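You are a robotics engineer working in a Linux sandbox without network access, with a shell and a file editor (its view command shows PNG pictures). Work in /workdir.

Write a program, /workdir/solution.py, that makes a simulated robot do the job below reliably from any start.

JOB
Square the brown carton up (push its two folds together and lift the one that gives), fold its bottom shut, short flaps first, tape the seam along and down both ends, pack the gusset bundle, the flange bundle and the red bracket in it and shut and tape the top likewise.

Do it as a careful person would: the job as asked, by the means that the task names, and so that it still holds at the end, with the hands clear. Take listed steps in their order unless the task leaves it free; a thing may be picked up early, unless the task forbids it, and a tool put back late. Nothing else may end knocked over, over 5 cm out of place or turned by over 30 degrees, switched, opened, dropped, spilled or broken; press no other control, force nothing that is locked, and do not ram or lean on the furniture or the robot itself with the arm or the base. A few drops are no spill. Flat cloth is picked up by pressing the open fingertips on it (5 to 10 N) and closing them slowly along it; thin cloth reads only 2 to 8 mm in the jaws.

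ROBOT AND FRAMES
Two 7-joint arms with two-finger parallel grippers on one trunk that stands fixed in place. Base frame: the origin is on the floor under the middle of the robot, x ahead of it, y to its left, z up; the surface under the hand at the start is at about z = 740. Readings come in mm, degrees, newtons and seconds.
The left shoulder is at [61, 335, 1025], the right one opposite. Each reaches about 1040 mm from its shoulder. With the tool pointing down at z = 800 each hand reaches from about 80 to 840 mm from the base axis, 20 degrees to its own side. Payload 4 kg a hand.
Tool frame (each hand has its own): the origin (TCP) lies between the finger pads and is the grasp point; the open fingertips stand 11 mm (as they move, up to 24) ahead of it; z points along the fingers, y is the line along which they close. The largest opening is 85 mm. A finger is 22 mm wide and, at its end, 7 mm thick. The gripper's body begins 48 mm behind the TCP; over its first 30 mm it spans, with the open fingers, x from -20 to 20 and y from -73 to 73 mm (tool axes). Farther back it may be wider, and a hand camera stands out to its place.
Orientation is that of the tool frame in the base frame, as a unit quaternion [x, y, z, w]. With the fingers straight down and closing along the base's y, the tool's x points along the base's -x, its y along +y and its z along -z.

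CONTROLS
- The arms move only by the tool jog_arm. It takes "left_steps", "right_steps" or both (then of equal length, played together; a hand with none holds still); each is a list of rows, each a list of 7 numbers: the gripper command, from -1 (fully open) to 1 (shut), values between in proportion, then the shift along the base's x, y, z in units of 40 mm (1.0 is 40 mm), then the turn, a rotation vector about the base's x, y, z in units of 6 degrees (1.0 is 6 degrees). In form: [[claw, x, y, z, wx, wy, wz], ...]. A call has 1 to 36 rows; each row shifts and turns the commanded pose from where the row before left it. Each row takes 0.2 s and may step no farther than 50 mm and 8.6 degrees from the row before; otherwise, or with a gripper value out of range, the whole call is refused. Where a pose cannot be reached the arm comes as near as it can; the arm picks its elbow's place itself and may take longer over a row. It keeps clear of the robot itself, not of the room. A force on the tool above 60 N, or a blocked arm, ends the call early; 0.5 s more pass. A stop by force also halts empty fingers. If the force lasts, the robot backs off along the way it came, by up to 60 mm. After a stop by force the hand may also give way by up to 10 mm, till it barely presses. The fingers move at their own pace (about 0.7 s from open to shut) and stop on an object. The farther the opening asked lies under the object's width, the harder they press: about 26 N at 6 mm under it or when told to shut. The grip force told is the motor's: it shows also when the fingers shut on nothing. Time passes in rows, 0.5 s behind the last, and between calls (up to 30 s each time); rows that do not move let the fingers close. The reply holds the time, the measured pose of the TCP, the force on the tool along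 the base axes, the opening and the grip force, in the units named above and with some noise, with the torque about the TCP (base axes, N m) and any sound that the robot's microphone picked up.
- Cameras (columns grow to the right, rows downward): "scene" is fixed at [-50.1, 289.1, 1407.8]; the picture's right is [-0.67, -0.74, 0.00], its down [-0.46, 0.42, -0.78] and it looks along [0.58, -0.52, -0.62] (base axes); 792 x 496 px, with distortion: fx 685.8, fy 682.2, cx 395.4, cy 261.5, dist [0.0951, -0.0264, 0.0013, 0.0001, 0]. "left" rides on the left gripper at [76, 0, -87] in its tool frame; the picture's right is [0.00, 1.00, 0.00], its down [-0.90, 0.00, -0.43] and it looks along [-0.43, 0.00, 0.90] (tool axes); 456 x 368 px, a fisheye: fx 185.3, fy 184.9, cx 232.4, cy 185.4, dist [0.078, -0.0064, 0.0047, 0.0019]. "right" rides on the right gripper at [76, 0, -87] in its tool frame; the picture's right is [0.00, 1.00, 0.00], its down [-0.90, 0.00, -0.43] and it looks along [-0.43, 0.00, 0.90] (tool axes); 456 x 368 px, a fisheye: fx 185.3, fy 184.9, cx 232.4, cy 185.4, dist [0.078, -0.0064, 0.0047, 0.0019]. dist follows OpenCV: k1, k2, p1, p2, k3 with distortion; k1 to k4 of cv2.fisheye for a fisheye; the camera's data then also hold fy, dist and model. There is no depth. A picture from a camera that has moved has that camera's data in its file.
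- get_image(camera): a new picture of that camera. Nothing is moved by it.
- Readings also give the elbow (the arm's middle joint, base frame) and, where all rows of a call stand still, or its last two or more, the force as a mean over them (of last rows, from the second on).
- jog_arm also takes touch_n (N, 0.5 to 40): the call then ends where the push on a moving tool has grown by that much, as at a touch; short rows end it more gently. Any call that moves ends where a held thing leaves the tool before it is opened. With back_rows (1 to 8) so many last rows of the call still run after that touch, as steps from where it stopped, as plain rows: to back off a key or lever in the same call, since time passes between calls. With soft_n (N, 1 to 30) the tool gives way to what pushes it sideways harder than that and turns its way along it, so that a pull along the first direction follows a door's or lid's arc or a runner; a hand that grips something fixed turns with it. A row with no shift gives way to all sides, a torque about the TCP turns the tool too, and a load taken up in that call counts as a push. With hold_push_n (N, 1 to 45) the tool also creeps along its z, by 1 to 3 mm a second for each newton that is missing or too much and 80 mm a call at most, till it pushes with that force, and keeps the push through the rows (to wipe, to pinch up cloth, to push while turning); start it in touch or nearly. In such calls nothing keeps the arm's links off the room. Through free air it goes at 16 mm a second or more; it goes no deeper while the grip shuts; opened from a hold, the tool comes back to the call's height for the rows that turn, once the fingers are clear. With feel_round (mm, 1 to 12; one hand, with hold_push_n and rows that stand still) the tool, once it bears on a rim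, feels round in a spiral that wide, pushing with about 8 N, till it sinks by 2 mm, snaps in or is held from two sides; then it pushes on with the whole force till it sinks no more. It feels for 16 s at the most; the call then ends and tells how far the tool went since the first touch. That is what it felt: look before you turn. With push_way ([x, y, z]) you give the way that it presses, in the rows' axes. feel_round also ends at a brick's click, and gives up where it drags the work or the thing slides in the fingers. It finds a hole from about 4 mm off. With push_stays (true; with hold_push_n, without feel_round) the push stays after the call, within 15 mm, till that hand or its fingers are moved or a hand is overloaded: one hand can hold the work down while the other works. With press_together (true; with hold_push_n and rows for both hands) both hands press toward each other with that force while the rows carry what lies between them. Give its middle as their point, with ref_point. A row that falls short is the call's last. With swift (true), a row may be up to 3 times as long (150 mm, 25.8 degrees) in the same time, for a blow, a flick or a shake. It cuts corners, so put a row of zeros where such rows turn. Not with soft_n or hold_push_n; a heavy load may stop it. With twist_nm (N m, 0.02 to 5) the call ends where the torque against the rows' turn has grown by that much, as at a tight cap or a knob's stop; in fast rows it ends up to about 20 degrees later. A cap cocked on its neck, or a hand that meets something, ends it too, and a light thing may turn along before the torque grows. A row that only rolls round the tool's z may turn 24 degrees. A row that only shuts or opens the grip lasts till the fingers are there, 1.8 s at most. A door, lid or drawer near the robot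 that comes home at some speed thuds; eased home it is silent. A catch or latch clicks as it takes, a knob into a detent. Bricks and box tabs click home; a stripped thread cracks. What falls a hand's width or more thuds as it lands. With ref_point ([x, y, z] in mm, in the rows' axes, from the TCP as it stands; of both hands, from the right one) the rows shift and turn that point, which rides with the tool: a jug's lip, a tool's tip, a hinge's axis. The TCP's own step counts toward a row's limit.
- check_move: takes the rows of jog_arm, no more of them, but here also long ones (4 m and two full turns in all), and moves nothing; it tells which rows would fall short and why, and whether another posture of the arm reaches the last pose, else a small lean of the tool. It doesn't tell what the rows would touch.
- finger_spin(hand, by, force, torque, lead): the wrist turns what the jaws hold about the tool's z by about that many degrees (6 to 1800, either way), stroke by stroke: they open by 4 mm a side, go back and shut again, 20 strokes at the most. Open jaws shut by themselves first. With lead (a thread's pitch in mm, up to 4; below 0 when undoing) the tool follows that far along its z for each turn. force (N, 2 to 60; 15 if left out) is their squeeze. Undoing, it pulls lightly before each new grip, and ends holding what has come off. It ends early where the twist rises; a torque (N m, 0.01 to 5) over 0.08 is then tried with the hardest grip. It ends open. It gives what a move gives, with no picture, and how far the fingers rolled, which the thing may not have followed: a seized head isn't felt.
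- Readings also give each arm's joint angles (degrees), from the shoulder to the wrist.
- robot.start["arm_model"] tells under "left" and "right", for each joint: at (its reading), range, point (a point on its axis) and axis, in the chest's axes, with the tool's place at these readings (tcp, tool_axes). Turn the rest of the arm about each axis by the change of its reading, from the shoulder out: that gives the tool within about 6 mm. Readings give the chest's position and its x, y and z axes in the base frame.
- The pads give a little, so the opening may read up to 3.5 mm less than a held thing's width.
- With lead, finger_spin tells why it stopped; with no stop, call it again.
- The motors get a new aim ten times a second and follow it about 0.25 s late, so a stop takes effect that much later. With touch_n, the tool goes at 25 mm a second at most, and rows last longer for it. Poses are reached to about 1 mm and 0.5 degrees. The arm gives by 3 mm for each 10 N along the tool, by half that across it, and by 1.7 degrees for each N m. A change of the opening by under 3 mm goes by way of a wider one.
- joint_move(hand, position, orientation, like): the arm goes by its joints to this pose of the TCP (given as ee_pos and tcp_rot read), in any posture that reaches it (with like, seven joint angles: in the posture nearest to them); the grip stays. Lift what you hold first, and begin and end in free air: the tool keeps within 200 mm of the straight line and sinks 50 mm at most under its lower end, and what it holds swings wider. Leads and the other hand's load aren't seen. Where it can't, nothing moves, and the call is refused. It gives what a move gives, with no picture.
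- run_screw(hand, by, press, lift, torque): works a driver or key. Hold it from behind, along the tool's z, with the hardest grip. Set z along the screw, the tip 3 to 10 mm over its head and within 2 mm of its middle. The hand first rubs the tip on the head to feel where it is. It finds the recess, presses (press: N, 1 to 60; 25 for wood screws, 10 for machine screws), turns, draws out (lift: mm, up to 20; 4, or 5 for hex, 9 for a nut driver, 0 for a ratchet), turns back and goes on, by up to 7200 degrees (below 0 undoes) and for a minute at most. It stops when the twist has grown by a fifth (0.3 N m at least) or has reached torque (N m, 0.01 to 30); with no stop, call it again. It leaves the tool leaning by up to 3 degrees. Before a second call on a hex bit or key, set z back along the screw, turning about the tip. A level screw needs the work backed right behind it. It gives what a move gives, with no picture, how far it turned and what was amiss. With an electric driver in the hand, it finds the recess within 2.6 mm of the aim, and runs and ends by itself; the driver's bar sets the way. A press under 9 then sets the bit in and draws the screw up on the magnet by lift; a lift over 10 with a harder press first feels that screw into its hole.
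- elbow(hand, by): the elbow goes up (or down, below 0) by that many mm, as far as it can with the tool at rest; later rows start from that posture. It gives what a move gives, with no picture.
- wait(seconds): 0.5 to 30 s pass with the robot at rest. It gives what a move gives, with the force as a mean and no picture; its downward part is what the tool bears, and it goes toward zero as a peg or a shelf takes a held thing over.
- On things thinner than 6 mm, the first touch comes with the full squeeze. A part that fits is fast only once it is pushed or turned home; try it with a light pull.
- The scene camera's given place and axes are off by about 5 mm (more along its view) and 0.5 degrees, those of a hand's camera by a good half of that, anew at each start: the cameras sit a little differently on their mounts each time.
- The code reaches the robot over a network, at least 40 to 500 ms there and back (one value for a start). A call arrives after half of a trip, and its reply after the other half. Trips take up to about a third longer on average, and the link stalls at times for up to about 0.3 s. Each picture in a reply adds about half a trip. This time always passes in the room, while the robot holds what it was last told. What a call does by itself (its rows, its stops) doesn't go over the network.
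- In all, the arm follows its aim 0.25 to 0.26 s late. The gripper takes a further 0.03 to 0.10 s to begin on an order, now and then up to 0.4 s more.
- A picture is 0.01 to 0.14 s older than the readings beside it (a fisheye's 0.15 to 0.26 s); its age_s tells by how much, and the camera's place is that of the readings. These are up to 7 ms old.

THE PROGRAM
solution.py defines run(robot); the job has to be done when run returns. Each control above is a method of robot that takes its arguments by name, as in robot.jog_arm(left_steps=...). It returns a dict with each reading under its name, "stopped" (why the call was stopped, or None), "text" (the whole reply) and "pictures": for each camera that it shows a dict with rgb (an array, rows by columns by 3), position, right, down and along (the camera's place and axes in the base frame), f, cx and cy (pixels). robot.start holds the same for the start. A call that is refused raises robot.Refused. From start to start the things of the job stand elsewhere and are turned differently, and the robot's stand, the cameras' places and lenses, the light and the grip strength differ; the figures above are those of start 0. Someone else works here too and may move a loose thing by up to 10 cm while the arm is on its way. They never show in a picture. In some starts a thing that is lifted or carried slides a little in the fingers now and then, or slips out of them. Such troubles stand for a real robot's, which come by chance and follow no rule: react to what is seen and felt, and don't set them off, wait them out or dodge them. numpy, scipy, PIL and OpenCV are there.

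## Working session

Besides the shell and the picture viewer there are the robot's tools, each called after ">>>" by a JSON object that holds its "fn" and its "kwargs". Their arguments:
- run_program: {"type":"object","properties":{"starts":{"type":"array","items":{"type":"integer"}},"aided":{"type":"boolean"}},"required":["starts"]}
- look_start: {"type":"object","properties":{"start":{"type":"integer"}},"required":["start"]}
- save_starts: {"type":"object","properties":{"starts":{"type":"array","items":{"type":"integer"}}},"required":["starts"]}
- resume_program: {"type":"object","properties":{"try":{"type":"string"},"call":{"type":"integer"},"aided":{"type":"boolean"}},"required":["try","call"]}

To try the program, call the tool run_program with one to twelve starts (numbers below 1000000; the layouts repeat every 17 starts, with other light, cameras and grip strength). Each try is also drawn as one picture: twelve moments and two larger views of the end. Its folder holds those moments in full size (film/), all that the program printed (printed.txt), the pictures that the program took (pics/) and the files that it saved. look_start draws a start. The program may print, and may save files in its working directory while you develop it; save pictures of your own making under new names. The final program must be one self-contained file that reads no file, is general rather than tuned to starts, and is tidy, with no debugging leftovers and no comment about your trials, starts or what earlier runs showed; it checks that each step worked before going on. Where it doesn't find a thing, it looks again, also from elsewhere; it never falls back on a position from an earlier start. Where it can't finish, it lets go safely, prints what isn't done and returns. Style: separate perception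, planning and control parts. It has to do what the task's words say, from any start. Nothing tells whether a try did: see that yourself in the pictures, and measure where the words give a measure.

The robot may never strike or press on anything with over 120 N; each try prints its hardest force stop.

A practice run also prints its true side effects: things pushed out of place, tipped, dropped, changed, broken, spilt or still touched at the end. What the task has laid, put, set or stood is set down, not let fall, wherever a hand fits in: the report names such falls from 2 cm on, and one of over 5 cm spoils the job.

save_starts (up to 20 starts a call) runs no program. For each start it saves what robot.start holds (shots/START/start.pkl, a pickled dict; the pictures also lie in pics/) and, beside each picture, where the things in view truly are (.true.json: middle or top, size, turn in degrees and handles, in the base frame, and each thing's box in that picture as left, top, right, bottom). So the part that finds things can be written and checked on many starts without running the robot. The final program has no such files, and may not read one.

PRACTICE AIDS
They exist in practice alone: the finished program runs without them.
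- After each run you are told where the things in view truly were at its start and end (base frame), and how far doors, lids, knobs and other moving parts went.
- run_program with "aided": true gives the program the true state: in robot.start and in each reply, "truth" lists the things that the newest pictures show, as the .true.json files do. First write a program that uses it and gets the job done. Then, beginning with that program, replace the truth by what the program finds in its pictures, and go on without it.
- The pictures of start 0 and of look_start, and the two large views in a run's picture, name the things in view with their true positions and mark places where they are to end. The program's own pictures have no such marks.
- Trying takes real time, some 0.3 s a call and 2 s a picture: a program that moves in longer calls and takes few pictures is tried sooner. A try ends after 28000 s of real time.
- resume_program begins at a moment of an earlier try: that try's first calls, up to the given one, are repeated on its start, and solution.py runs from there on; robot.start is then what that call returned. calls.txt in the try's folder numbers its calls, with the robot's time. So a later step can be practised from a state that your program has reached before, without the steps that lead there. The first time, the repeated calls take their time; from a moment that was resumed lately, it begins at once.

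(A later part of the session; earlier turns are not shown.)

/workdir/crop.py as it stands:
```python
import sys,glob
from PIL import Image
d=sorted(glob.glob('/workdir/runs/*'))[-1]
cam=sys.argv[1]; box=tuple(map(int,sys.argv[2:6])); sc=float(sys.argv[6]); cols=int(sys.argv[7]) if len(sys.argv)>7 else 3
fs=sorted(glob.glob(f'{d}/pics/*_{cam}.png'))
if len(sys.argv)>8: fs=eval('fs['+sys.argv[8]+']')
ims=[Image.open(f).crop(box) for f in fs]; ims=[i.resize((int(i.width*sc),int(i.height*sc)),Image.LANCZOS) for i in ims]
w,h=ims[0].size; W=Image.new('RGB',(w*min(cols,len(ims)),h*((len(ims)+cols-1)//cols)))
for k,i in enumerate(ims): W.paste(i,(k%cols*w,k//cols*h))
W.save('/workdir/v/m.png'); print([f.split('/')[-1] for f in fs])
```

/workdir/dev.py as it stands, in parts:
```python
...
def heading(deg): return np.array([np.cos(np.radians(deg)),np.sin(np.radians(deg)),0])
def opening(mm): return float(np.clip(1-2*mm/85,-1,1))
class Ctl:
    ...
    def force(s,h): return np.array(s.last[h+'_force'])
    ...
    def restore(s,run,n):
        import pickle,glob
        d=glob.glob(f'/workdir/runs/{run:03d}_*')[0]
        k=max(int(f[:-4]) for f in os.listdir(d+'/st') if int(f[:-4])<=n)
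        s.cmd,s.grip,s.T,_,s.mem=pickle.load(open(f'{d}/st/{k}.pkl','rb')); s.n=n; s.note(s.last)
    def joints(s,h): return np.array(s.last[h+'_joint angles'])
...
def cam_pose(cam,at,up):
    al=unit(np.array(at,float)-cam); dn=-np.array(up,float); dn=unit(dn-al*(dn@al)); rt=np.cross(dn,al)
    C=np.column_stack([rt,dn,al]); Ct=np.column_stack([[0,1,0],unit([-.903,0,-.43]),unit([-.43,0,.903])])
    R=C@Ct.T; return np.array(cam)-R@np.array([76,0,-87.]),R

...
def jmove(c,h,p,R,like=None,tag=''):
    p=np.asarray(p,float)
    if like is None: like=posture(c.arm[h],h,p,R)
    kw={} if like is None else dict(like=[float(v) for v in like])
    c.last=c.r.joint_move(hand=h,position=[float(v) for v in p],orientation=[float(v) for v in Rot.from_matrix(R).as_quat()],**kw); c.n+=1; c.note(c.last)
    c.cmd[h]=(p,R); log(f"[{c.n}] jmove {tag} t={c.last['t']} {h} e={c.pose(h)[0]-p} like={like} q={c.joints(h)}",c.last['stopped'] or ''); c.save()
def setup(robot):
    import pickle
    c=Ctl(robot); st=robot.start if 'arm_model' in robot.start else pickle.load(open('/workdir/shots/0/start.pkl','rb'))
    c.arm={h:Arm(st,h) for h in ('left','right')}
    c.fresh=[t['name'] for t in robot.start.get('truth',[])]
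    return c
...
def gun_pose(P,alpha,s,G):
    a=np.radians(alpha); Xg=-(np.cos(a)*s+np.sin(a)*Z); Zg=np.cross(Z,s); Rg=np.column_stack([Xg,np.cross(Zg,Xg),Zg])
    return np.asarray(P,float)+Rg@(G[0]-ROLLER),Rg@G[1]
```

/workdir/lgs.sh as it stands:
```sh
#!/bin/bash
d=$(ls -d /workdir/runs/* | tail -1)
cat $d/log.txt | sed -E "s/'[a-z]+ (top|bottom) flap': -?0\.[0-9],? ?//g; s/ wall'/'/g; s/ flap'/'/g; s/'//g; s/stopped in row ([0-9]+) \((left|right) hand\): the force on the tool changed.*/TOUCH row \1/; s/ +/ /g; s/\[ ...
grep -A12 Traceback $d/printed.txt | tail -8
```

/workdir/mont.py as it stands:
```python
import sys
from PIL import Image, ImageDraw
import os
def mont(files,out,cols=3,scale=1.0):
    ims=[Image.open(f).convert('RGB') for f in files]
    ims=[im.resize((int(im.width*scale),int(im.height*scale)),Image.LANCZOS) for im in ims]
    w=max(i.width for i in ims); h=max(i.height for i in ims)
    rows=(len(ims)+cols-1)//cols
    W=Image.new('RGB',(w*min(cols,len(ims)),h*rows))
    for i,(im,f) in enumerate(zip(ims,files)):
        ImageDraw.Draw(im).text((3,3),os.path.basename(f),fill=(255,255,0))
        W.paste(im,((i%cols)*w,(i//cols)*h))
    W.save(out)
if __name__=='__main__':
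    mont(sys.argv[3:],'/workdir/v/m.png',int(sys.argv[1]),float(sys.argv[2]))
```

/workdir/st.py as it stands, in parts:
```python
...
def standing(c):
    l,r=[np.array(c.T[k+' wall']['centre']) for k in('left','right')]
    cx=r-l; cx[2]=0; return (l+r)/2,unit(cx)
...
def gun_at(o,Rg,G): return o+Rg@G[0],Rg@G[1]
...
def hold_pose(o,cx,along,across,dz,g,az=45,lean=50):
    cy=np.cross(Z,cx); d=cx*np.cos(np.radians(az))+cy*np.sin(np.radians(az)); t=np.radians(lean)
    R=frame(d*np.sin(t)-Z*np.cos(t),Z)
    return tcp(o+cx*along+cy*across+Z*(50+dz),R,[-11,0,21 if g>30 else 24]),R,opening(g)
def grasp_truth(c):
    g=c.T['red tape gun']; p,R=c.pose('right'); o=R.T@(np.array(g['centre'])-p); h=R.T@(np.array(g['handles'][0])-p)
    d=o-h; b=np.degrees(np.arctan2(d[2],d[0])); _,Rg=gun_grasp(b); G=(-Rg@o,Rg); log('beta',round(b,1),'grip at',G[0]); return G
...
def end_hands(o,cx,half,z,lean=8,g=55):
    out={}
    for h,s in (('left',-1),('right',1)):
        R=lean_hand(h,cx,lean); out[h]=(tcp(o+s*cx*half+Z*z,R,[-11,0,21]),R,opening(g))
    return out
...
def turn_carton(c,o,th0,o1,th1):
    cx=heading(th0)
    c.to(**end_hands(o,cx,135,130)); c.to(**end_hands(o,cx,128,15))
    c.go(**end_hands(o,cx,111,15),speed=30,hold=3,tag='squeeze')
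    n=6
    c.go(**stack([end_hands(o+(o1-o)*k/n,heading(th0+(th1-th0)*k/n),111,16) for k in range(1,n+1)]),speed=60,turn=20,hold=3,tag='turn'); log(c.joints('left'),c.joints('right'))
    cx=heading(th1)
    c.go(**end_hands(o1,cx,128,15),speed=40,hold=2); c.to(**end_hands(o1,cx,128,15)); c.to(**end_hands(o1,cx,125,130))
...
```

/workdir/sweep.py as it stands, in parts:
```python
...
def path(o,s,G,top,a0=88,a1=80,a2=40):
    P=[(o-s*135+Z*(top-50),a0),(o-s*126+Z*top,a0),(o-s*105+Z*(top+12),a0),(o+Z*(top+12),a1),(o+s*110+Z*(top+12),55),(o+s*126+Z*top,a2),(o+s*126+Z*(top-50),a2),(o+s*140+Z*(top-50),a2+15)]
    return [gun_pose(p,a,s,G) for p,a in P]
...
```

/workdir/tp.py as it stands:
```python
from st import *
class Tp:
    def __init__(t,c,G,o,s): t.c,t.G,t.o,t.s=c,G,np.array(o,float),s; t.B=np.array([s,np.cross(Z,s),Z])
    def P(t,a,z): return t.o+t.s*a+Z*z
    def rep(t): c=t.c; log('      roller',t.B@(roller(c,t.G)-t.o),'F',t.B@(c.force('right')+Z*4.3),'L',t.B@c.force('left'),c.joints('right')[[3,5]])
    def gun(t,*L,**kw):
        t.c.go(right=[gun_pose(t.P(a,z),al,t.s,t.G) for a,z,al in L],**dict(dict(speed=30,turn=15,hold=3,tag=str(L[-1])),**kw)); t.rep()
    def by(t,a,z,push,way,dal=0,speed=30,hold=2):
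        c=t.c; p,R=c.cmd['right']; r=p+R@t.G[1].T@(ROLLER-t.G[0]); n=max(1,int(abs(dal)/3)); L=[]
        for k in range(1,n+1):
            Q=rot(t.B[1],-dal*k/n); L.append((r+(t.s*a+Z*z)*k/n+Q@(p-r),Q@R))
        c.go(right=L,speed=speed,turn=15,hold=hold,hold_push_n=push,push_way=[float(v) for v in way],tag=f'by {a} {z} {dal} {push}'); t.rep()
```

View /workdir/v/m.png

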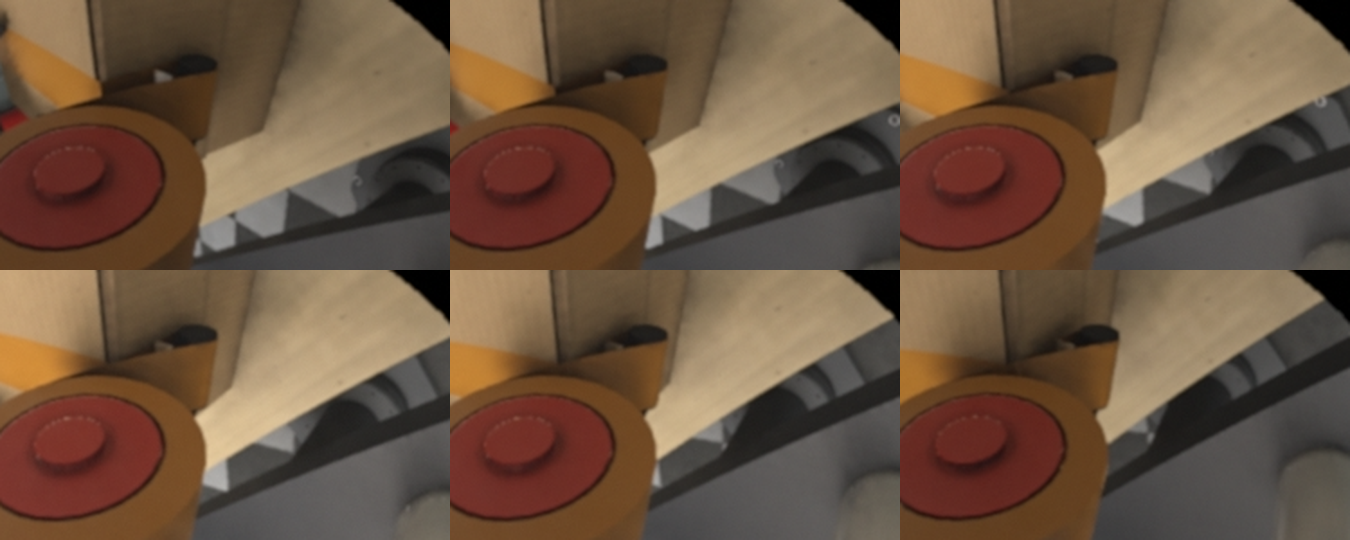

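```bash
cd /workdir; cat > solution.py <<'E'
import sys; sys.path.insert(0,'/workdir')
from tp import *
def run(robot):
    c=setup(robot); c.restore(39,148); G=grasp_truth(c)
    o=np.array([412,-215.,864]); s=heading(-148); t=Tp(c,G,o,s)
    F=lambda: t.B@(c.force('right')+Z*4.3)
    t.gun((111,57,25)); t.gun((113,54,22)); t.gun((114,50,20)); a=114
    for z in (46,42,36,20,0,-15,-30):
        t.gun((a,z,20)); a+=np.clip((F()[0]-5.5)*.6,-2.5,2.5)
    c.pic('scene')
    for al in (30,40,46,50,53,56,59):
        t.gun((a,-30,al)); a+=np.clip((F()[0]-4)*.8,-2.5,3)
        if c.last.get('heard') and 'snap' in c.last['heard']: break
    t.gun((a+25,-30,al)); t.gun((a+40,60,al),speed=80); c.pic('scene')
    p,R,g=hold_pose(o,s,0,0,60,85); c.go(left=(p,R,g),speed=80,hold=2)
    p,R=cam_pose(o+s*215+Z*130+t.B[1]*-60,o+s*110,Z); t.gun((a+40,100,al),speed=80); c.go(right=(c.cmd['right'][0]+t.B[1]*150,),hold=2); c.pic('scene')
    jmove(c,'left',p,R); c.pic('left')
E
```

```text
(no output)
```

>>> {"fn": "resume_program", "kwargs": {"try": "039_start10", "call": 148, "aided": true}}

```text
start 10: the program crashed; ended at 369 s after 26 calls; force stops 0; side effects: pc gun is still touched; picture: runs/040_start10/film.png
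truly, at the start (base frame, mm): brown carton middle [458.0, -94.0, 742.0], turned -76.0 degrees; gusset bundle middle [661.0, 126.0, 754.0], turned 86.0 degrees; brown carton inside top [417.0, -104.0, 818.0], turned -76.0 degrees; flange bundle middle [567.0, 133.0, 757.0], turned 86.0 degrees; red bracket middle [472.0, 140.0, 763.0], turned 86.0 degrees; brown carton back wall middle [494.0, -240.0, 751.0], turned to 178.0 degrees (shut 90.0, open 0.0); brown carton back bottom flap middle [410.0, -260.0, 751.0], turned to 0.0 degrees (shut 90.0, open 0.0); green goods tray middle [567.0, 133.0, 745.0], turned 86.0 degrees; brown carton back top flap middle [577.0, -219.0, 751.0], turned to 0.0 degrees (shut 90.0, open 0.0); brown carton front bottom flap middle [374.0, -115.0, 742.0], turned to 0.0 degrees (shut 90.0, open 0.0); carton leaflet middle [754.0, -243.0, 873.0], turned -85.0 degrees; brown carton left wall middle [449.0, -60.0, 748.0], turned to 2.0 degrees (shut 90.0, open 0.0); brown carton front top flap middle [542.0, -74.0, 742.0], turned to 0.0 degrees (shut 90.0, open 0.0); brown carton left bottom flap middle [369.0, -80.0, 748.0], turned to 0.0 degrees (shut 90.0, open 0.0); red tape gun middle [450.0, -487.0, 769.0], turned 13.0 degrees; brown carton left top flap middle [530.0, -40.0, 748.0], turned to 0.0 degrees (shut 90.0, open 0.0)
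truly, at the end (base frame, mm): brown carton middle [386.0, -150.0, 864.0], turned -138.0 degrees; gusset bundle middle [661.0, 126.0, 754.0], turned 86.0 degrees; brown carton inside top [437.0, -208.0, 906.0], turned -138.0 degrees; flange bundle middle [567.0, 133.0, 757.0], turned 86.0 degrees; red bracket middle [472.0, 140.0, 763.0], turned 86.0 degrees; brown carton front bottom flap middle [411.0, -179.0, 912.0], turned to 90.7 degrees (shut 90.0, open 0.0); brown carton back bottom flap middle [463.0, -236.0, 912.0], turned to 90.7 degrees (shut 90.0, open 0.0); brown carton right bottom flap middle [382.0, -257.0, 904.0], turned to 96.2 degrees (shut 90.0, open 0.0); red tape gun middle [328.0, -475.0, 1110.0], turned -13.0 degrees; brown carton left bottom flap middle [493.0, -159.0, 904.0], turned to 96.1 degrees (shut 90.0, open 0.0); brown carton back wall middle [488.0, -265.0, 864.0], turned to 90.0 degrees (shut 90.0, open 0.0); brown carton right wall middle [354.0, -282.0, 864.0], turned to 90.0 degrees (shut 90.0, open 0.0); brown carton left wall middle [521.0, -133.0, 864.0], turned to 90.0 degrees (shut 90.0, open 0.0); brown carton front top flap middle [386.0, -150.0, 778.0], turned to -0.9 degrees (shut 90.0, open 0.0); brown carton right top flap middle [354.0, -282.0, 782.0], turned to -0.0 degrees (shut 90.0, open 0.0); brown carton left top flap middle [521.0, -133.0, 782.0], turned to -0.0 degrees (shut 90.0, open 0.0)
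truly, parts that move: brown carton back wall turns from 90 (shut) to 0 (open) degrees: 178 at the start, 89.9 to 178 on the way, 90 at the end; brown carton back bottom flap turns from 90 (shut) to 0 (open) degrees: 0 at the start, 0 to 90.7 on the way, 90.7 at the end; brown carton back top flap turns from 90 (shut) to 0 (open) degrees: 0 at the start, 0 to 6.7 on the way, 1.9 at the end; brown carton front bottom flap turns from 90 (shut) to 0 (open) degrees: 0 at the start, 0 to 90.7 on the way, 90.7 at the end; brown carton left wall turns from 90 (shut) to 0 (open) degrees: 2 at the start, 2 to 90.1 on the way, 90 at the end; brown carton front top flap turns from 90 (shut) to 0 (open) degrees: 0 at the start, -4.3 to 0.4 on the way, -0.9 at the end; brown carton left bottom flap turns from 90 (shut) to 0 (open) degrees: 0 at the start, 0 to 96.1 on the way, 96.1 at the end; brown carton left top flap turns from 90 (shut) to 0 (open) degrees: 0 at the start, 0 to 0 on the way, -0 at the end
Traceback (most recent call last):
  File "solution.py", line 17, in run
    jmove(c,'left',p,R); c.pic('left')
    ~~~~~^^^^^^^^^^^^^^
  File "/workdir/dev.py", line 111, in jmove
    c.last=c.r.joint_move(hand=h,position=[float(v) for v in p],orientation=[float(v) for v in Rot.from_matrix(R).as_quat()],**kw); c.n+=1; c.note(c.last)
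           ~~~~~~~~~~~~~~^^^^^^^^^^^^^^^^^^^^^^^^^^^^^^^^^^^^^^^^^^^^^^^^^^^^^^^^^^^^^^^^^^^^^^^^^^^^^^^^^^^^^^^^^^^^^^^^^^^^^^^^^
Refused: it found no way there; nothing moved
```

```bash
cd /workdir; ./lgs.sh 200 | cut -c1-130 | sed -E 's/ t=.*//' ; python3 mont.py 2 1 $(ls runs/040*/pics/*.png | tail -3)
```

```text
beta 47.5 grip at [-55.2 -18. 2.5]
[149] (111, 57, 25)
 roller [117.7 -0.4 55.6] F [5.1 0.2 8.5] L [0.9 -1. 16.9] [126.9 99.9]
[150] (113, 54, 22)
 roller [118.2 -0.1 54.8] F [3.8 0.2 8.5] L [0.3 -0.4 16.1] [127.1 98.6]
[151] (114, 50, 20)
 roller [118.6 -0.3 54.8] F [5. 0.5 11.1] L [0.8 -1. 16.8] [127.2 97.6]
[152] (114, 46, 20)
 roller [118.8 -0.2 54.4] F [10.9 -0.2 16.8] L [1.5 0.1 16.2] [127.2 97.3]
[153] (np.float64(116.5), 42, 20)
 roller [119.3 -0.6 53.5] F [7.2 -0.5 15.8] L [0.8 0.3 16.3] [127.2 96.9]
[154] (np.float64(117.53753998827641), 36, 20)
 roller [119.7 -2.5 52.2] F [12.2 -0.2 20.1] L [0.6 0.1 16. ] [127. 96.5]
[155] (np.float64(120.03753998827641), 20, 20)
 roller [122.4 -6.9 39.4] F [15.6 -3.3 22.2] L [-1.2 1.1 15.8] [126.8 94.4]
[156] (np.float64(122.53753998827641), 0, 20)
 roller [125. -6.7 18.3] F [16.4 -2.2 19.6] L [-2.7 2.4 14.4] [127. 90.9]
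[157] (np.float64(125.03753998827641), -15, 20)
 roller [126.6 -3.9 1. ] F [15. -3.6 17.6] L [-3.2 1.4 14.4] [127. 88.2]
[158] (np.float64(127.53753998827641), -30, 20)
 roller [128.4 -1.4 -14.8] F [13.3 -1.5 15.2] L [-2.2 1.2 14.9] [127. 85.8]
[160] (np.float64(130.03753998827642), -30, 30)
 roller [133. 5.2 -23.3] F [11.6 4.2 8.2] L [-5.7 0.6 14. ] [129. 86.9]
[161] (np.float64(133.03753998827642), -30, 40)
 roller [131.3 16.1 -27.4] F [-10. 17.4 2.5] L [-7.9 2.7 13.1] [129.1 88.4]
[162] (np.float64(130.53753998827642), -30, 46)
 roller [129. 20.1 -32.4] F [-8. 14.8 -7.8] L [-7.7 3.7 13.4] [128.8 87.9]
[163] (np.float64(128.03753998827642), -30, 50)
 roller [130.9 6.5 -28.3] F [0.5 6.2 5.4] L [-6.5 -0.4 13. ] [127.5 89.7]
[164] (np.float64(125.53753998827642), -30, 53)
 roller [129.4 -1.7 -26. ] F [7. -5. 12.6] L [-6.3 4.5 13.2] [126.8 90.4]
[165] (np.float64(127.96014318413935), -30, 56)
 roller [131.1 -1.6 -25.4] F [7.3 -7.2 14.7] L [-5.9 5.2 13. ] [125.6 90.6]
[166] (np.float64(130.56947650720167), -30, 59)
 roller [132.6 -1.5 -24.6] F [6.9 -6.3 15.4] L [-4.6 5.9 12.3] [124.5 90.8]
 SOUND [heard: snap] {heard: snap}
[167] (np.float64(157.8904202955558), -30, 59)
 roller [166.9 -0.6 -32.3] F [0.4 0.7 0.6] L [-3.4 -0.8 14.6] [124.3 91.7]
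[168] (np.float64(172.8904202955558), 60, 59)
 roller [182.1 -2. 56.7] F [0.8 -0.5 -0.2] L [-4.2 -1.5 14.5] [114.1 109.3]
[170]
[171] (np.float64(172.8904202955558), 100, 59)
 roller [182.1 -1.1 96.3] F [0.1 0.4 0.2] L [-0.4 -0.7 0.5] [108.4 116.3]
[172]
  File "solution.py", line 17, in run
    jmove(c,'left',p,R); c.pic('left')
    ~~~~~^^^^^^^^^^^^^^
  File "/workdir/dev.py", line 111, in jmove
    c.last=c.r.joint_move(hand=h,position=[float(v) for v in p],orientation=[float(v) for v in Rot.from_matrix(R).as_quat()],**kw)
           ~~~~~~~~~~~~~~^^^^^^^^^^^^^^^^^^^^^^^^^^^^^^^^^^^^^^^^^^^^^^^^^^^^^^^^^^^^^^^^^^^^^^^^^^^^^^^^^^^^^^^^^^^^^^^^^^^^^^^^^
    return self._answer()
```

```bash
cd /workdir; ls runs/040*/pics runs/040*/film; python3 crop.py scene 380 60 700 380 2 3
```

```text
runs/040_start10/film:
00_322s.png
01_339s.png
02_339s.png
03_345s.png
04_345s.png
05_364s.png
06_364s.png
07_364s.png
08_364s.png
09_369s.png
10_369s.png
11_369s.png

runs/040_start10/pics:
197_scene.json
197_scene.png
208_scene.json
208_scene.png
212_scene.json
212_scene.png
['197_scene.png', '208_scene.png', '212_scene.png']
```

View /workdir/v/m.png

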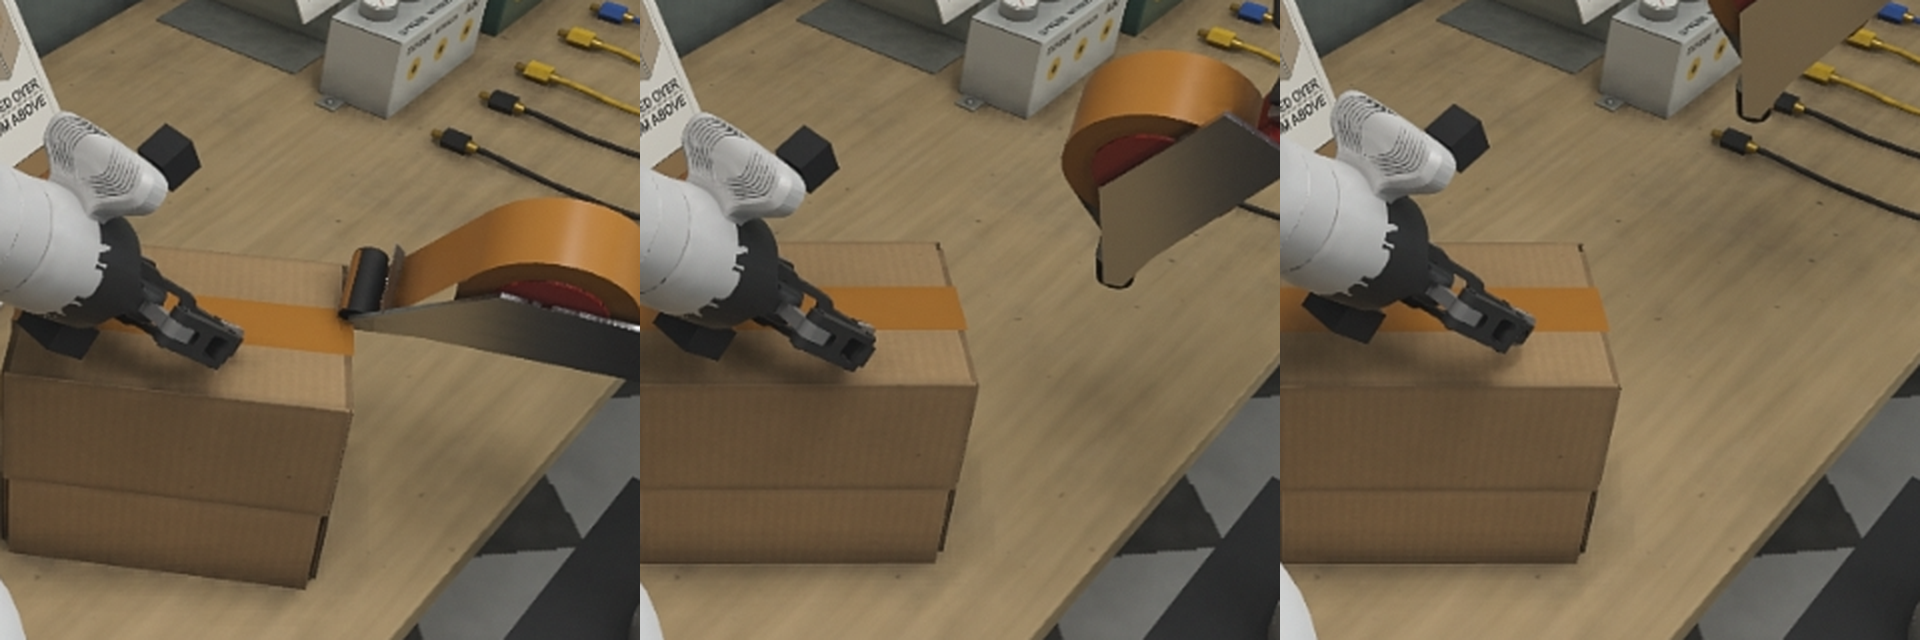

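```bash
cd /workdir; cat > solution.py <<'E'
import sys; sys.path.insert(0,'/workdir')
from tp import *
def run(robot):
    c=setup(robot); c.restore(39,148); G=grasp_truth(c)
    o=np.array([412,-215.,864]); s=heading(-148); t=Tp(c,G,o+s*6.6-Z*4.3,s); t.o=o; t.P=lambda a,z:o+s*(a-6.6)+Z*(z+4.3)
    F=lambda: t.B@(c.force('right')+Z*4.3)
    t.gun((115,55,25),(124,54,22),(129,50,20),(129,40,20)); a=124
    for z in (40,40,40,30,15,0,-15,-30):
        t.gun((a,z,20)); a+=float(np.clip((F()[0]-5.5)*.6,-2.5,2.5))
    c.pic('scene')
    for al in (35,44,48,52,55,58,61):
        t.gun((a,-30,al)); a+=float(np.clip((F()[0]-4.5)*.8,-2.5,3))
        if c.last.get('heard') and 'snap' in c.last['heard']: break
    t.gun((a+25,-30,al)); c.pic('right'); t.gun((a+40,0,30),speed=80); c.pic('right'); t.gun((a+40,60,30),speed=80);  c.pic('right'); grasp_truth(c)
E
```

```text
(no output)
```

>>> {"fn": "resume_program", "kwargs": {"try": "039_start10", "call": 148, "aided": true}}

```text
start 10: the program ran to its end; ended at 366 s after 23 calls; force stops 0; side effects: pc carton back bottom is still touched; pc carton front bottom is still touched; pc gun is still touched; picture: runs/041_start10/film.png
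truly, at the start (base frame, mm): brown carton middle [458.0, -94.0, 742.0], turned -76.0 degrees; gusset bundle middle [661.0, 126.0, 754.0], turned 86.0 degrees; brown carton inside top [417.0, -104.0, 818.0], turned -76.0 degrees; flange bundle middle [567.0, 133.0, 757.0], turned 86.0 degrees; red bracket middle [472.0, 140.0, 763.0], turned 86.0 degrees; brown carton back wall middle [494.0, -240.0, 751.0], turned to 178.0 degrees (shut 90.0, open 0.0); brown carton back bottom flap middle [410.0, -260.0, 751.0], turned to 0.0 degrees (shut 90.0, open 0.0); green goods tray middle [567.0, 133.0, 745.0], turned 86.0 degrees; brown carton back top flap middle [577.0, -219.0, 751.0], turned to 0.0 degrees (shut 90.0, open 0.0); brown carton front bottom flap middle [374.0, -115.0, 742.0], turned to 0.0 degrees (shut 90.0, open 0.0); carton leaflet middle [754.0, -243.0, 873.0], turned -85.0 degrees; brown carton left wall middle [449.0, -60.0, 748.0], turned to 2.0 degrees (shut 90.0, open 0.0); brown carton front top flap middle [542.0, -74.0, 742.0], turned to 0.0 degrees (shut 90.0, open 0.0); brown carton left bottom flap middle [369.0, -80.0, 748.0], turned to 0.0 degrees (shut 90.0, open 0.0); red tape gun middle [450.0, -487.0, 769.0], turned 13.0 degrees; brown carton left top flap middle [530.0, -40.0, 748.0], turned to 0.0 degrees (shut 90.0, open 0.0)
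truly, at the end (base frame, mm): brown carton middle [377.0, -148.0, 864.0], turned -148.0 degrees; gusset bundle middle [661.0, 126.0, 754.0], turned 86.0 degrees; brown carton inside top [417.0, -214.0, 906.0], turned -148.0 degrees; flange bundle middle [567.0, 133.0, 757.0], turned 86.0 degrees; brown carton front bottom flap middle [397.0, -181.0, 912.0], turned to 90.7 degrees (shut 90.0, open 0.0); brown carton back bottom flap middle [438.0, -246.0, 912.0], turned to 90.7 degrees (shut 90.0, open 0.0); brown carton left bottom flap middle [480.0, -175.0, 904.0], turned to 95.9 degrees (shut 90.0, open 0.0); brown carton right bottom flap middle [355.0, -253.0, 904.0], turned to 96.2 degrees (shut 90.0, open 0.0); red tape gun middle [180.0, -359.0, 1040.0], turned 32.0 degrees; brown carton back wall middle [458.0, -279.0, 864.0], turned to 90.0 degrees (shut 90.0, open 0.0); brown carton left wall middle [513.0, -155.0, 864.0], turned to 90.0 degrees (shut 90.0, open 0.0); brown carton right wall middle [323.0, -273.0, 864.0], turned to 90.0 degrees (shut 90.0, open 0.0); brown carton front top flap middle [377.0, -148.0, 778.0], turned to -0.5 degrees (shut 90.0, open 0.0); brown carton back top flap middle [458.0, -278.0, 778.0], turned to 1.7 degrees (shut 90.0, open 0.0); brown carton left top flap middle [513.0, -155.0, 782.0], turned to -0.0 degrees (shut 90.0, open 0.0); brown carton right top flap middle [323.0, -273.0, 781.0], turned to -0.0 degrees (shut 90.0, open 0.0)
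truly, parts that move: brown carton back wall turns from 90 (shut) to 0 (open) degrees: 178 at the start, 89.9 to 178 on the way, 90 at the end; brown carton back bottom flap turns from 90 (shut) to 0 (open) degrees: 0 at the start, 0 to 90.7 on the way, 90.7 at the end; brown carton back top flap turns from 90 (shut) to 0 (open) degrees: 0 at the start, 0 to 1.7 on the way, 1.7 at the end; brown carton front bottom flap turns from 90 (shut) to 0 (open) degrees: 0 at the start, 0 to 90.7 on the way, 90.7 at the end; brown carton left wall turns from 90 (shut) to 0 (open) degrees: 2 at the start, 2 to 90.1 on the way, 90 at the end; brown carton front top flap turns from 90 (shut) to 0 (open) degrees: 0 at the start, -0.5 to 0.4 on the way, -0.5 at the end; brown carton left bottom flap turns from 90 (shut) to 0 (open) degrees: 0 at the start, 0 to 95.9 on the way, 95.9 at the end; brown carton left top flap turns from 90 (shut) to 0 (open) degrees: 0 at the start, 0 to 0 on the way, -0 at the end
```

```bash
cd /workdir; ./lgs.sh 200 | cut -c1-130 | sed -E 's/ t=.*//' ; python3 crop.py right 120 0 400 170 2.2 3 -3:
```

```text
beta 47.5 grip at [-55.2 -18. 2.5]
[149] (129, 40, 20)
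 roller [128.5 0.5 39.5] F [0. 0.2 0.3] L [1. -1.1 17. ] [127. 96.]
[150] (124, 40, 20)
 roller [125.8 1.1 36.5] F [2.8 0.3 0.1] L [0.3 -0.6 16.3] [127.3 95.6]
 SOUND [heard: rip] {heard: rip}
[151] (122.35994113644435, 40, 20)
 roller [125.7 0.6 36.3] F [5.3 0.6 1.4] L [0.7 -1.1 17. ] [127.3 95.7]
[152] (122.24626248194029, 40, 20)
 roller [125.6 0.7 36.3] F [4.5 0.1 0.8] L [1.6 -0.1 16.5] [127.3 95.7]
 SOUND [heard: rip] {heard: rip}
[153] (121.67469103752676, 30, 20)
 roller [125.3 0.3 26.7] F [6.4 -0.3 0.2] L [0.7 -0.2 16.6] [127.7 93.9]
[154] (122.2097824720861, 15, 20)
 roller [125.6 1.2 11.6] F [5.3 0.5 0.5] L [1.2 -0.3 16.5] [128. 91.3]
 SOUND [heard: rip] {heard: rip}
[155] (122.06430866172805, 0, 20)
 roller [125.3 1.1 -3.5] F [4.6 -0.5 0.2] L [0.1 -0.8 17.4] [128.3 88.7]
[156] (121.53729298112209, -15, 20)
 roller [125.4 1.1 -18.9] F [5.8 -0.2 1.2] L [0.8 -0.5 16.2] [128.5 86.1]
[157] (121.70349678935715, -30, 20)
 roller [125.5 1.2 -34.3] F [6. 0.3 0.9] L [-0.1 -0.4 17.3] [128.5 83.8]
[159] (121.97779349109278, -30, 35)
 roller [125.7 0.2 -32.6] F [2.8 1.8 -0.6] L [1.5 -0.6 16.7] [130.4 86.9]
[160] (120.59941359294767, -30, 44)
 roller [125.4 -0.2 -30. ] F [7.6 -0.3 2.1] L [-0.6 -0.7 15.9] [128.8 89. ]
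[161] (123.08806210392254, -30, 48)
 roller [130.3 -0.3 -29.5] F [9.9 0.2 5.1] L [-1.4 -0. 16.7] [127.4 89.8]
[162] (126.08806210392254, -30, 52)
 roller [134.5 -0.7 -28.3] F [11.2 0.9 6.1] L [-2.2 -0.1 16.5] [126. 90.5]
[163] (129.08806210392254, -30, 55)
 roller [138.8 -1.3 -27.5] F [12. 1.5 7. ] L [-2. -0.3 16.4] [124.8 91. ]
[164] (132.08806210392254, -30, 58)
 roller [142.5 -1.7 -27.1] F [14.9 1.1 11.8] L [-4. 0.2 16.5] [123.4 91.3]
[165] (135.08806210392254, -30, 61)
 roller [146. -2.1 -25.6] F [15.7 -0.1 12.9] L [-3.7 -1.1 16.8] [121.8 91.7]
[166] (163.08806210392254, -30, 61)
 roller [164.2 0.6 -28.3] F [-0.4 0.1 0.4] L [-3.5 -0.7 17.1] [123.1 92.3]
[168] (178.08806210392254, 0, 30)
 roller [178.2 0.2 0. ] F [0.3 -0.2 -0.1] L [-2.9 -0.2 16.6] [125.1 95. ]
[170] (178.08806210392254, 60, 30)
 roller [178.5 -1.1 59.9] F [-0.8 1.2 -1.6] L [-3.3 -0.7 17. ] [121.6 106.1]
beta 47.1 grip at [-55.5 -17.4 2.6]
['205_right.png', '208_right.png', '210_right.png']
```

View /workdir/v/m.png

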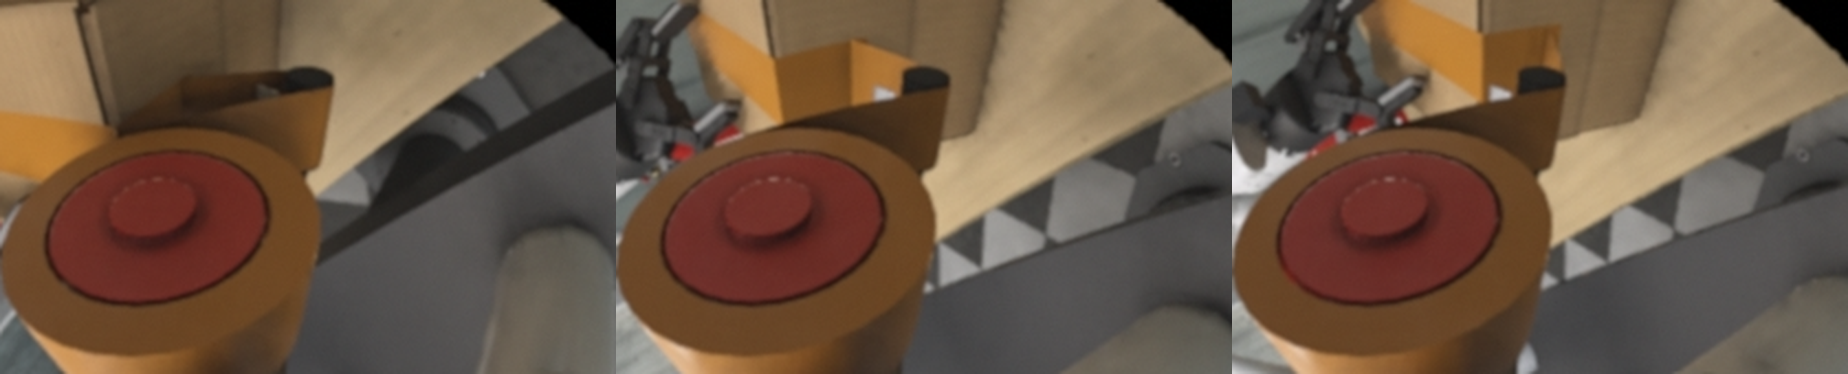

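```bash
cd /workdir; cat > solution.py <<'E'
import sys; sys.path.insert(0,'/workdir')
from tp import *
def run(robot):
    c=setup(robot); c.restore(41,154); G=grasp_truth(c)
    o=np.array([412,-215.,864]); s=heading(-148); t=Tp(c,G,o,s); t.P=lambda a,z:o+s*(a-6.6)+Z*(z+4.3)
    F=lambda: t.B@(c.force('right')+Z*4.3)
    a=122; t.gun((a,-4,20))
    for al in (35,40,43,46,49,52,55,58):
        t.gun((a,-6,al)); a+=float(np.clip((F()[0]-5)*.8,-2.5,3)); grasp_truth(c)
        if c.last.get('heard') and 'snap' in c.last['heard']: break
    t.gun((a+25,-6,al)); c.pic('right'); t.gun((a+40,0,30),speed=80); c.pic('right'); t.gun((a+40,-30,20),speed=80);  c.pic('right'); grasp_truth(c)
E
```

```text
(no output)
```

>>> {"fn": "resume_program", "kwargs": {"try": "041_start10", "call": 154, "aided": true}}

```text
start 10: the program ran to its end; ended at 358 s after 12 calls; force stops 0; side effects: pc carton back bottom is still touched; pc carton front bottom is still touched; pc gun is still touched; picture: runs/042_start10/film.png
truly, at the start (base frame, mm): brown carton middle [458.0, -94.0, 742.0], turned -76.0 degrees; gusset bundle middle [661.0, 126.0, 754.0], turned 86.0 degrees; brown carton inside top [417.0, -104.0, 818.0], turned -76.0 degrees; flange bundle middle [567.0, 133.0, 757.0], turned 86.0 degrees; red bracket middle [472.0, 140.0, 763.0], turned 86.0 degrees; brown carton back wall middle [494.0, -240.0, 751.0], turned to 178.0 degrees (shut 90.0, open 0.0); brown carton back bottom flap middle [410.0, -260.0, 751.0], turned to 0.0 degrees (shut 90.0, open 0.0); green goods tray middle [567.0, 133.0, 745.0], turned 86.0 degrees; brown carton back top flap middle [577.0, -219.0, 751.0], turned to 0.0 degrees (shut 90.0, open 0.0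); brown carton front bottom flap middle [374.0, -115.0, 742.0], turned to 0.0 degrees (shut 90.0, open 0.0); carton leaflet middle [754.0, -243.0, 873.0], turned -85.0 degrees; brown carton left wall middle [449.0, -60.0, 748.0], turned to 2.0 degrees (shut 90.0, open 0.0); brown carton front top flap middle [542.0, -74.0, 742.0], turned to 0.0 degrees (shut 90.0, open 0.0); brown carton left bottom flap middle [369.0, -80.0, 748.0], turned to 0.0 degrees (shut 90.0, open 0.0); red tape gun middle [450.0, -487.0, 769.0], turned 13.0 degrees; brown carton left top flap middle [530.0, -40.0, 748.0], turned to 0.0 degrees (shut 90.0, open 0.0)
truly, at the end (base frame, mm): brown carton middle [373.0, -150.0, 864.0], turned -148.0 degrees; gusset bundle middle [661.0, 126.0, 754.0], turned 86.0 degrees; brown carton inside top [413.0, -216.0, 906.0], turned -148.0 degrees; flange bundle middle [567.0, 133.0, 757.0], turned 86.0 degrees; red bracket middle [472.0, 140.0, 763.0], turned 86.0 degrees; brown carton front bottom flap middle [393.0, -183.0, 912.0], turned to 90.7 degrees (shut 90.0, open 0.0); brown carton back bottom flap middle [434.0, -248.0, 912.0], turned to 90.7 degrees (shut 90.0, open 0.0); brown carton left bottom flap middle [476.0, -177.0, 904.0], turned to 95.9 degrees (shut 90.0, open 0.0); brown carton right bottom flap middle [350.0, -254.0, 904.0], turned to 96.2 degrees (shut 90.0, open 0.0); red tape gun middle [180.0, -359.0, 931.0], turned 32.0 degrees; brown carton back wall middle [454.0, -281.0, 864.0], turned to 90.0 degrees (shut 90.0, open 0.0); brown carton left wall middle [508.0, -157.0, 864.0], turned to 90.0 degrees (shut 90.0, open 0.0); brown carton right wall middle [318.0, -274.0, 864.0], turned to 90.0 degrees (shut 90.0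, open 0.0); brown carton front top flap middle [373.0, -150.0, 778.0], turned to -0.2 degrees (shut 90.0, open 0.0); brown carton back top flap middle [453.0, -280.0, 778.0], turned to 1.5 degrees (shut 90.0, open 0.0); brown carton left top flap middle [508.0, -157.0, 781.0], turned to -0.0 degrees (shut 90.0, open 0.0)
truly, parts that move: brown carton back wall turns from 90 (shut) to 0 (open) degrees: 178 at the start, 89.9 to 178 on the way, 90 at the end; brown carton back bottom flap turns from 90 (shut) to 0 (open) degrees: 0 at the start, 0 to 90.7 on the way, 90.7 at the end; brown carton back top flap turns from 90 (shut) to 0 (open) degrees: 0 at the start, 0 to 1.6 on the way, 1.5 at the end; brown carton front bottom flap turns from 90 (shut) to 0 (open) degrees: 0 at the start, 0 to 90.7 on the way, 90.7 at the end; brown carton left wall turns from 90 (shut) to 0 (open) degrees: 2 at the start, 2 to 90.1 on the way, 90 at the end; brown carton front top flap turns from 90 (shut) to 0 (open) degrees: 0 at the start, -0.2 to 0.4 on the way, -0.2 at the end; brown carton left bottom flap turns from 90 (shut) to 0 (open) degrees: 0 at the start, 0 to 95.9 on the way, 95.9 at the end; brown carton left top flap turns from 90 (shut) to 0 (open) degrees: 0 at the start, 0 to 0 on the way, -0 at the end
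```

```bash
cd /workdir; ./lgs.sh 200 | cut -c1-130 | sed -E 's/ t=.*//' | grep -v beta ; python3 crop.py right 120 0 400 170 2.2 3 -3:
```

```text
 SOUND [heard: rip] {heard: rip}
[155] (122, -4, 20)
 roller [124.8 1.5 -7.9] F [5.1 -0.8 1.2] L [0.7 -0.9 17. ] [128.3 88.2]
[156] (122, -6, 35)
 roller [125.7 0.3 -8.4] F [3.5 0.3 -0.6] L [1.2 -1. 16.4] [128.9 91.7]
[157] (120.78989209930218, -6, 40)
 roller [125.9 0.3 -8.8] F [3.1 -0.1 -0.8] L [0.8 -0.3 17. ] [127.8 92.8]
[158] (119.29997264521856, -6, 43)
 roller [126.2 -0.2 -8.9] F [5. 0.1 -0.6] L [1.1 -0.9 16.7] [127. 93.2]
[159] (119.33643340018654, -6, 46)
 roller [125.8 -0.1 -8. ] F [4.5 0.2 -0.3] L [0.5 -0.5 16.2] [126. 93.6]
 SOUND [heard: snap] {heard: snap}
[160] (118.90649429327597, -6, 49)
 roller [126.6 -0.2 -7.2] F [6.8 0.2 1.4] L [0.5 -0.3 15.6] [124.6 94.1]
[161] (145.3845481750182, -6, 49)
 roller [145.6 -0.1 -5.1] F [0.2 -0.2 -0.2] L [1.5 -0.7 16.7] [124.9 95.5]
[163] (160.3845481750182, 0, 30)
 roller [161.4 -0.2 -1.7] F [0.3 0.4 0. ] L [1. -1.1 15.9] [126.6 93.9]
[165] (160.3845481750182, -30, 20)
 roller [159.7 -1.5 -31.7] F [0.2 -0.8 -0.9] L [1. -1.4 17. ] [125.4 86.8]
['201_right.png', '203_right.png', '205_right.png']
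```

View /workdir/v/m.png

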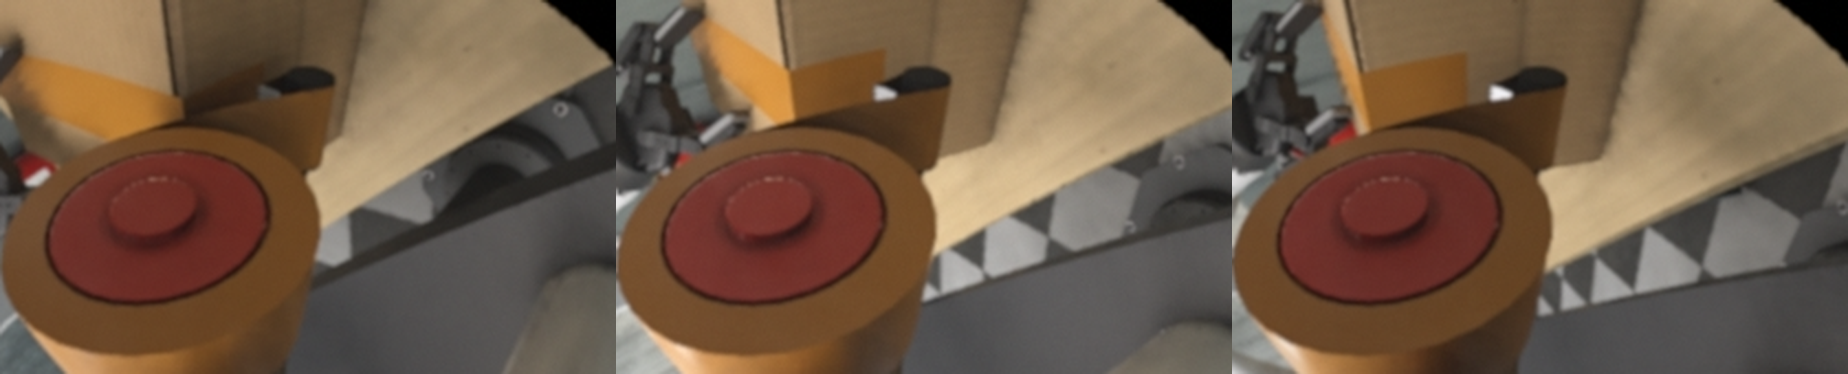

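```bash
cd /workdir; cat > solution.py <<'E'
import sys; sys.path.insert(0,'/workdir')
from tp import *
def run(robot):
    c=setup(robot); c.restore(42,166); G=grasp_truth(c)
    o=np.array([413,-216.,864]); s=heading(-148); t=Tp(c,G,o,s); n=t.B[1]
    p,R,g=hold_pose(o,s,0,0,50,85); c.go(left=[(p,R,g),(p-n*100+Z*60,R,g)],speed=80,hold=2)
    t.gun((165,90,40),speed=150); c.cmd['right']=c.pose('right')
    og=np.array([450,-487,769.]); Rg=rot(Z,13); tip=np.array([152,-50,-29.]); T=og+Rg@tip
    def pose(k): Ra=Rg@rot(Y,k); return gun_at(T-Ra@tip,Ra,G)
    p,R=pose(28)
    c.go(right=gun_pose(o+s*100+n*170+Z*100,45,s,G),hold=2); log(c.joints('right'))
    c.to(right=(p+Z*140,R),turn=30); log(c.joints('right')); c.pic('right')
    c.to(right=(p+Z*15,R)); c.go(right=(p,R),speed=30,hold=3); c.go(right=(p-Z*2,R,opening(20)),hold=4)
    for k in (20,10,4,0): c.go(right=(pose(k)[0],R),speed=50,hold=2); grasp_truth(c)
    p=pose(0)[0]
    c.go(right=(p,R,opening(45)),hold=3); c.go(right=[(p-R[:,2]*60,R),(p+Z*220,R)],hold=2); c.pic('right'); log(c.T['red tape gun'])
    for h,w in end_hands(o,s,135,150).items(): jmove(c,h,w[0],w[1])
    turn_carton(c,o,-148,np.array([440,-160,864.]),-90); c.pic('scene'); log(standing(c))
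E
```

```text
(no output)
```

>>> {"fn": "resume_program", "kwargs": {"try": "042_start10", "call": 166, "aided": true}}

```text
start 10: the program crashed; ended at 388 s after 16 calls; force stops 0; side effects: none; picture: runs/043_start10/film.png
truly, at the start (base frame, mm): brown carton middle [458.0, -94.0, 742.0], turned -76.0 degrees; gusset bundle middle [661.0, 126.0, 754.0], turned 86.0 degrees; brown carton inside top [417.0, -104.0, 818.0], turned -76.0 degrees; flange bundle middle [567.0, 133.0, 757.0], turned 86.0 degrees; red bracket middle [472.0, 140.0, 763.0], turned 86.0 degrees; brown carton back wall middle [494.0, -240.0, 751.0], turned to 178.0 degrees (shut 90.0, open 0.0); brown carton back bottom flap middle [410.0, -260.0, 751.0], turned to 0.0 degrees (shut 90.0, open 0.0); green goods tray middle [567.0, 133.0, 745.0], turned 86.0 degrees; brown carton back top flap middle [577.0, -219.0, 751.0], turned to 0.0 degrees (shut 90.0, open 0.0); brown carton front bottom flap middle [374.0, -115.0, 742.0], turned to 0.0 degrees (shut 90.0, open 0.0); carton leaflet middle [754.0, -243.0, 873.0], turned -85.0 degrees; brown carton left wall middle [449.0, -60.0, 748.0], turned to 2.0 degrees (shut 90.0, open 0.0); brown carton front top flap middle [542.0, -74.0, 742.0], turned to 0.0 degrees (shut 90.0, open 0.0); brown carton left bottom flap middle [369.0, -80.0, 748.0], turned to 0.0 degrees (shut 90.0, open 0.0); red tape gun middle [450.0, -487.0, 769.0], turned 13.0 degrees; brown carton left top flap middle [530.0, -40.0, 748.0], turned to 0.0 degrees (shut 90.0, open 0.0)
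truly, at the end (base frame, mm): brown carton middle [372.0, -149.0, 864.0], turned -148.0 degrees; gusset bundle middle [661.0, 126.0, 754.0], turned 86.0 degrees; brown carton inside top [413.0, -214.0, 906.0], turned -148.0 degrees; flange bundle middle [567.0, 133.0, 757.0], turned 86.0 degrees; brown carton front bottom flap middle [392.0, -182.0, 912.0], turned to 90.7 degrees (shut 90.0, open 0.0); brown carton left bottom flap middle [476.0, -176.0, 904.0], turned to 95.9 degrees (shut 90.0, open 0.0); brown carton right bottom flap middle [350.0, -253.0, 904.0], turned to 96.2 degrees (shut 90.0, open 0.0); brown carton back bottom flap middle [433.0, -247.0, 912.0], turned to 90.7 degrees (shut 90.0, open 0.0); brown carton left wall middle [508.0, -156.0, 864.0], turned to 90.0 degrees (shut 90.0, open 0.0); red tape gun middle [446.0, -488.0, 769.0], turned 13.0 degrees; brown carton right wall middle [318.0, -273.0, 864.0], turned to 90.0 degrees (shut 90.0, open 0.0); brown carton back wall middle [453.0, -280.0, 864.0], turned to 90.0 degrees (shut 90.0, open 0.0); brown carton front top flap middle [372.0, -149.0, 778.0], turned to 0.6 degrees (shut 90.0, open 0.0); brown carton left top flap middle [508.0, -156.0, 782.0], turned to -0.0 degrees (shut 90.0, open 0.0); brown carton right top flap middle [318.0, -273.0, 782.0], turned to -0.0 degrees (shut 90.0, open 0.0); brown carton back top flap middle [453.0, -279.0, 778.0], turned to 0.7 degrees (shut 90.0, open 0.0)
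truly, parts that move: brown carton back wall turns from 90 (shut) to 0 (open) degrees: 178 at the start, 89.9 to 178 on the way, 90 at the end; brown carton back bottom flap turns from 90 (shut) to 0 (open) degrees: 0 at the start, 0 to 90.7 on the way, 90.7 at the end; brown carton back top flap turns from 90 (shut) to 0 (open) degrees: 0 at the start, 0 to 1.6 on the way, 0.7 at the end; brown carton front bottom flap turns from 90 (shut) to 0 (open) degrees: 0 at the start, 0 to 90.7 on the way, 90.7 at the end; brown carton left wall turns from 90 (shut) to 0 (open) degrees: 2 at the start, 2 to 90.1 on the way, 90 at the end; brown carton front top flap turns from 90 (shut) to 0 (open) degrees: 0 at the start, -0.2 to 0.6 on the way, 0.6 at the end; brown carton left bottom flap turns from 90 (shut) to 0 (open) degrees: 0 at the start, 0 to 95.9 on the way, 95.9 at the end; brown carton left top flap turns from 90 (shut) to 0 (open) degrees: 0 at the start, 0 to 0 on the way, -0 at the end
Traceback (most recent call last):
  File "solution.py", line 17, in run
    for h,w in end_hands(o,s,135,150).items(): jmove(c,h,w[0],w[1])
                                               ~~~~~^^^^^^^^^^^^^^^
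  File "/workdir/dev.py", line 111, in jmove
    c.last=c.r.joint_move(hand=h,position=[float(v) for v in p],orientation=[float(v) for v in Rot.from_matrix(R).as_quat()],**kw); c.n+=1; c.note(c.last)
           ~~~~~~~~~~~~~~^^^^^^^^^^^^^^^^^^^^^^^^^^^^^^^^^^^^^^^^^^^^^^^^^^^^^^^^^^^^^^^^^^^^^^^^^^^^^^^^^^^^^^^^^^^^^^^^^^^^^^^^^
Refused: it found no way there; nothing moved
```

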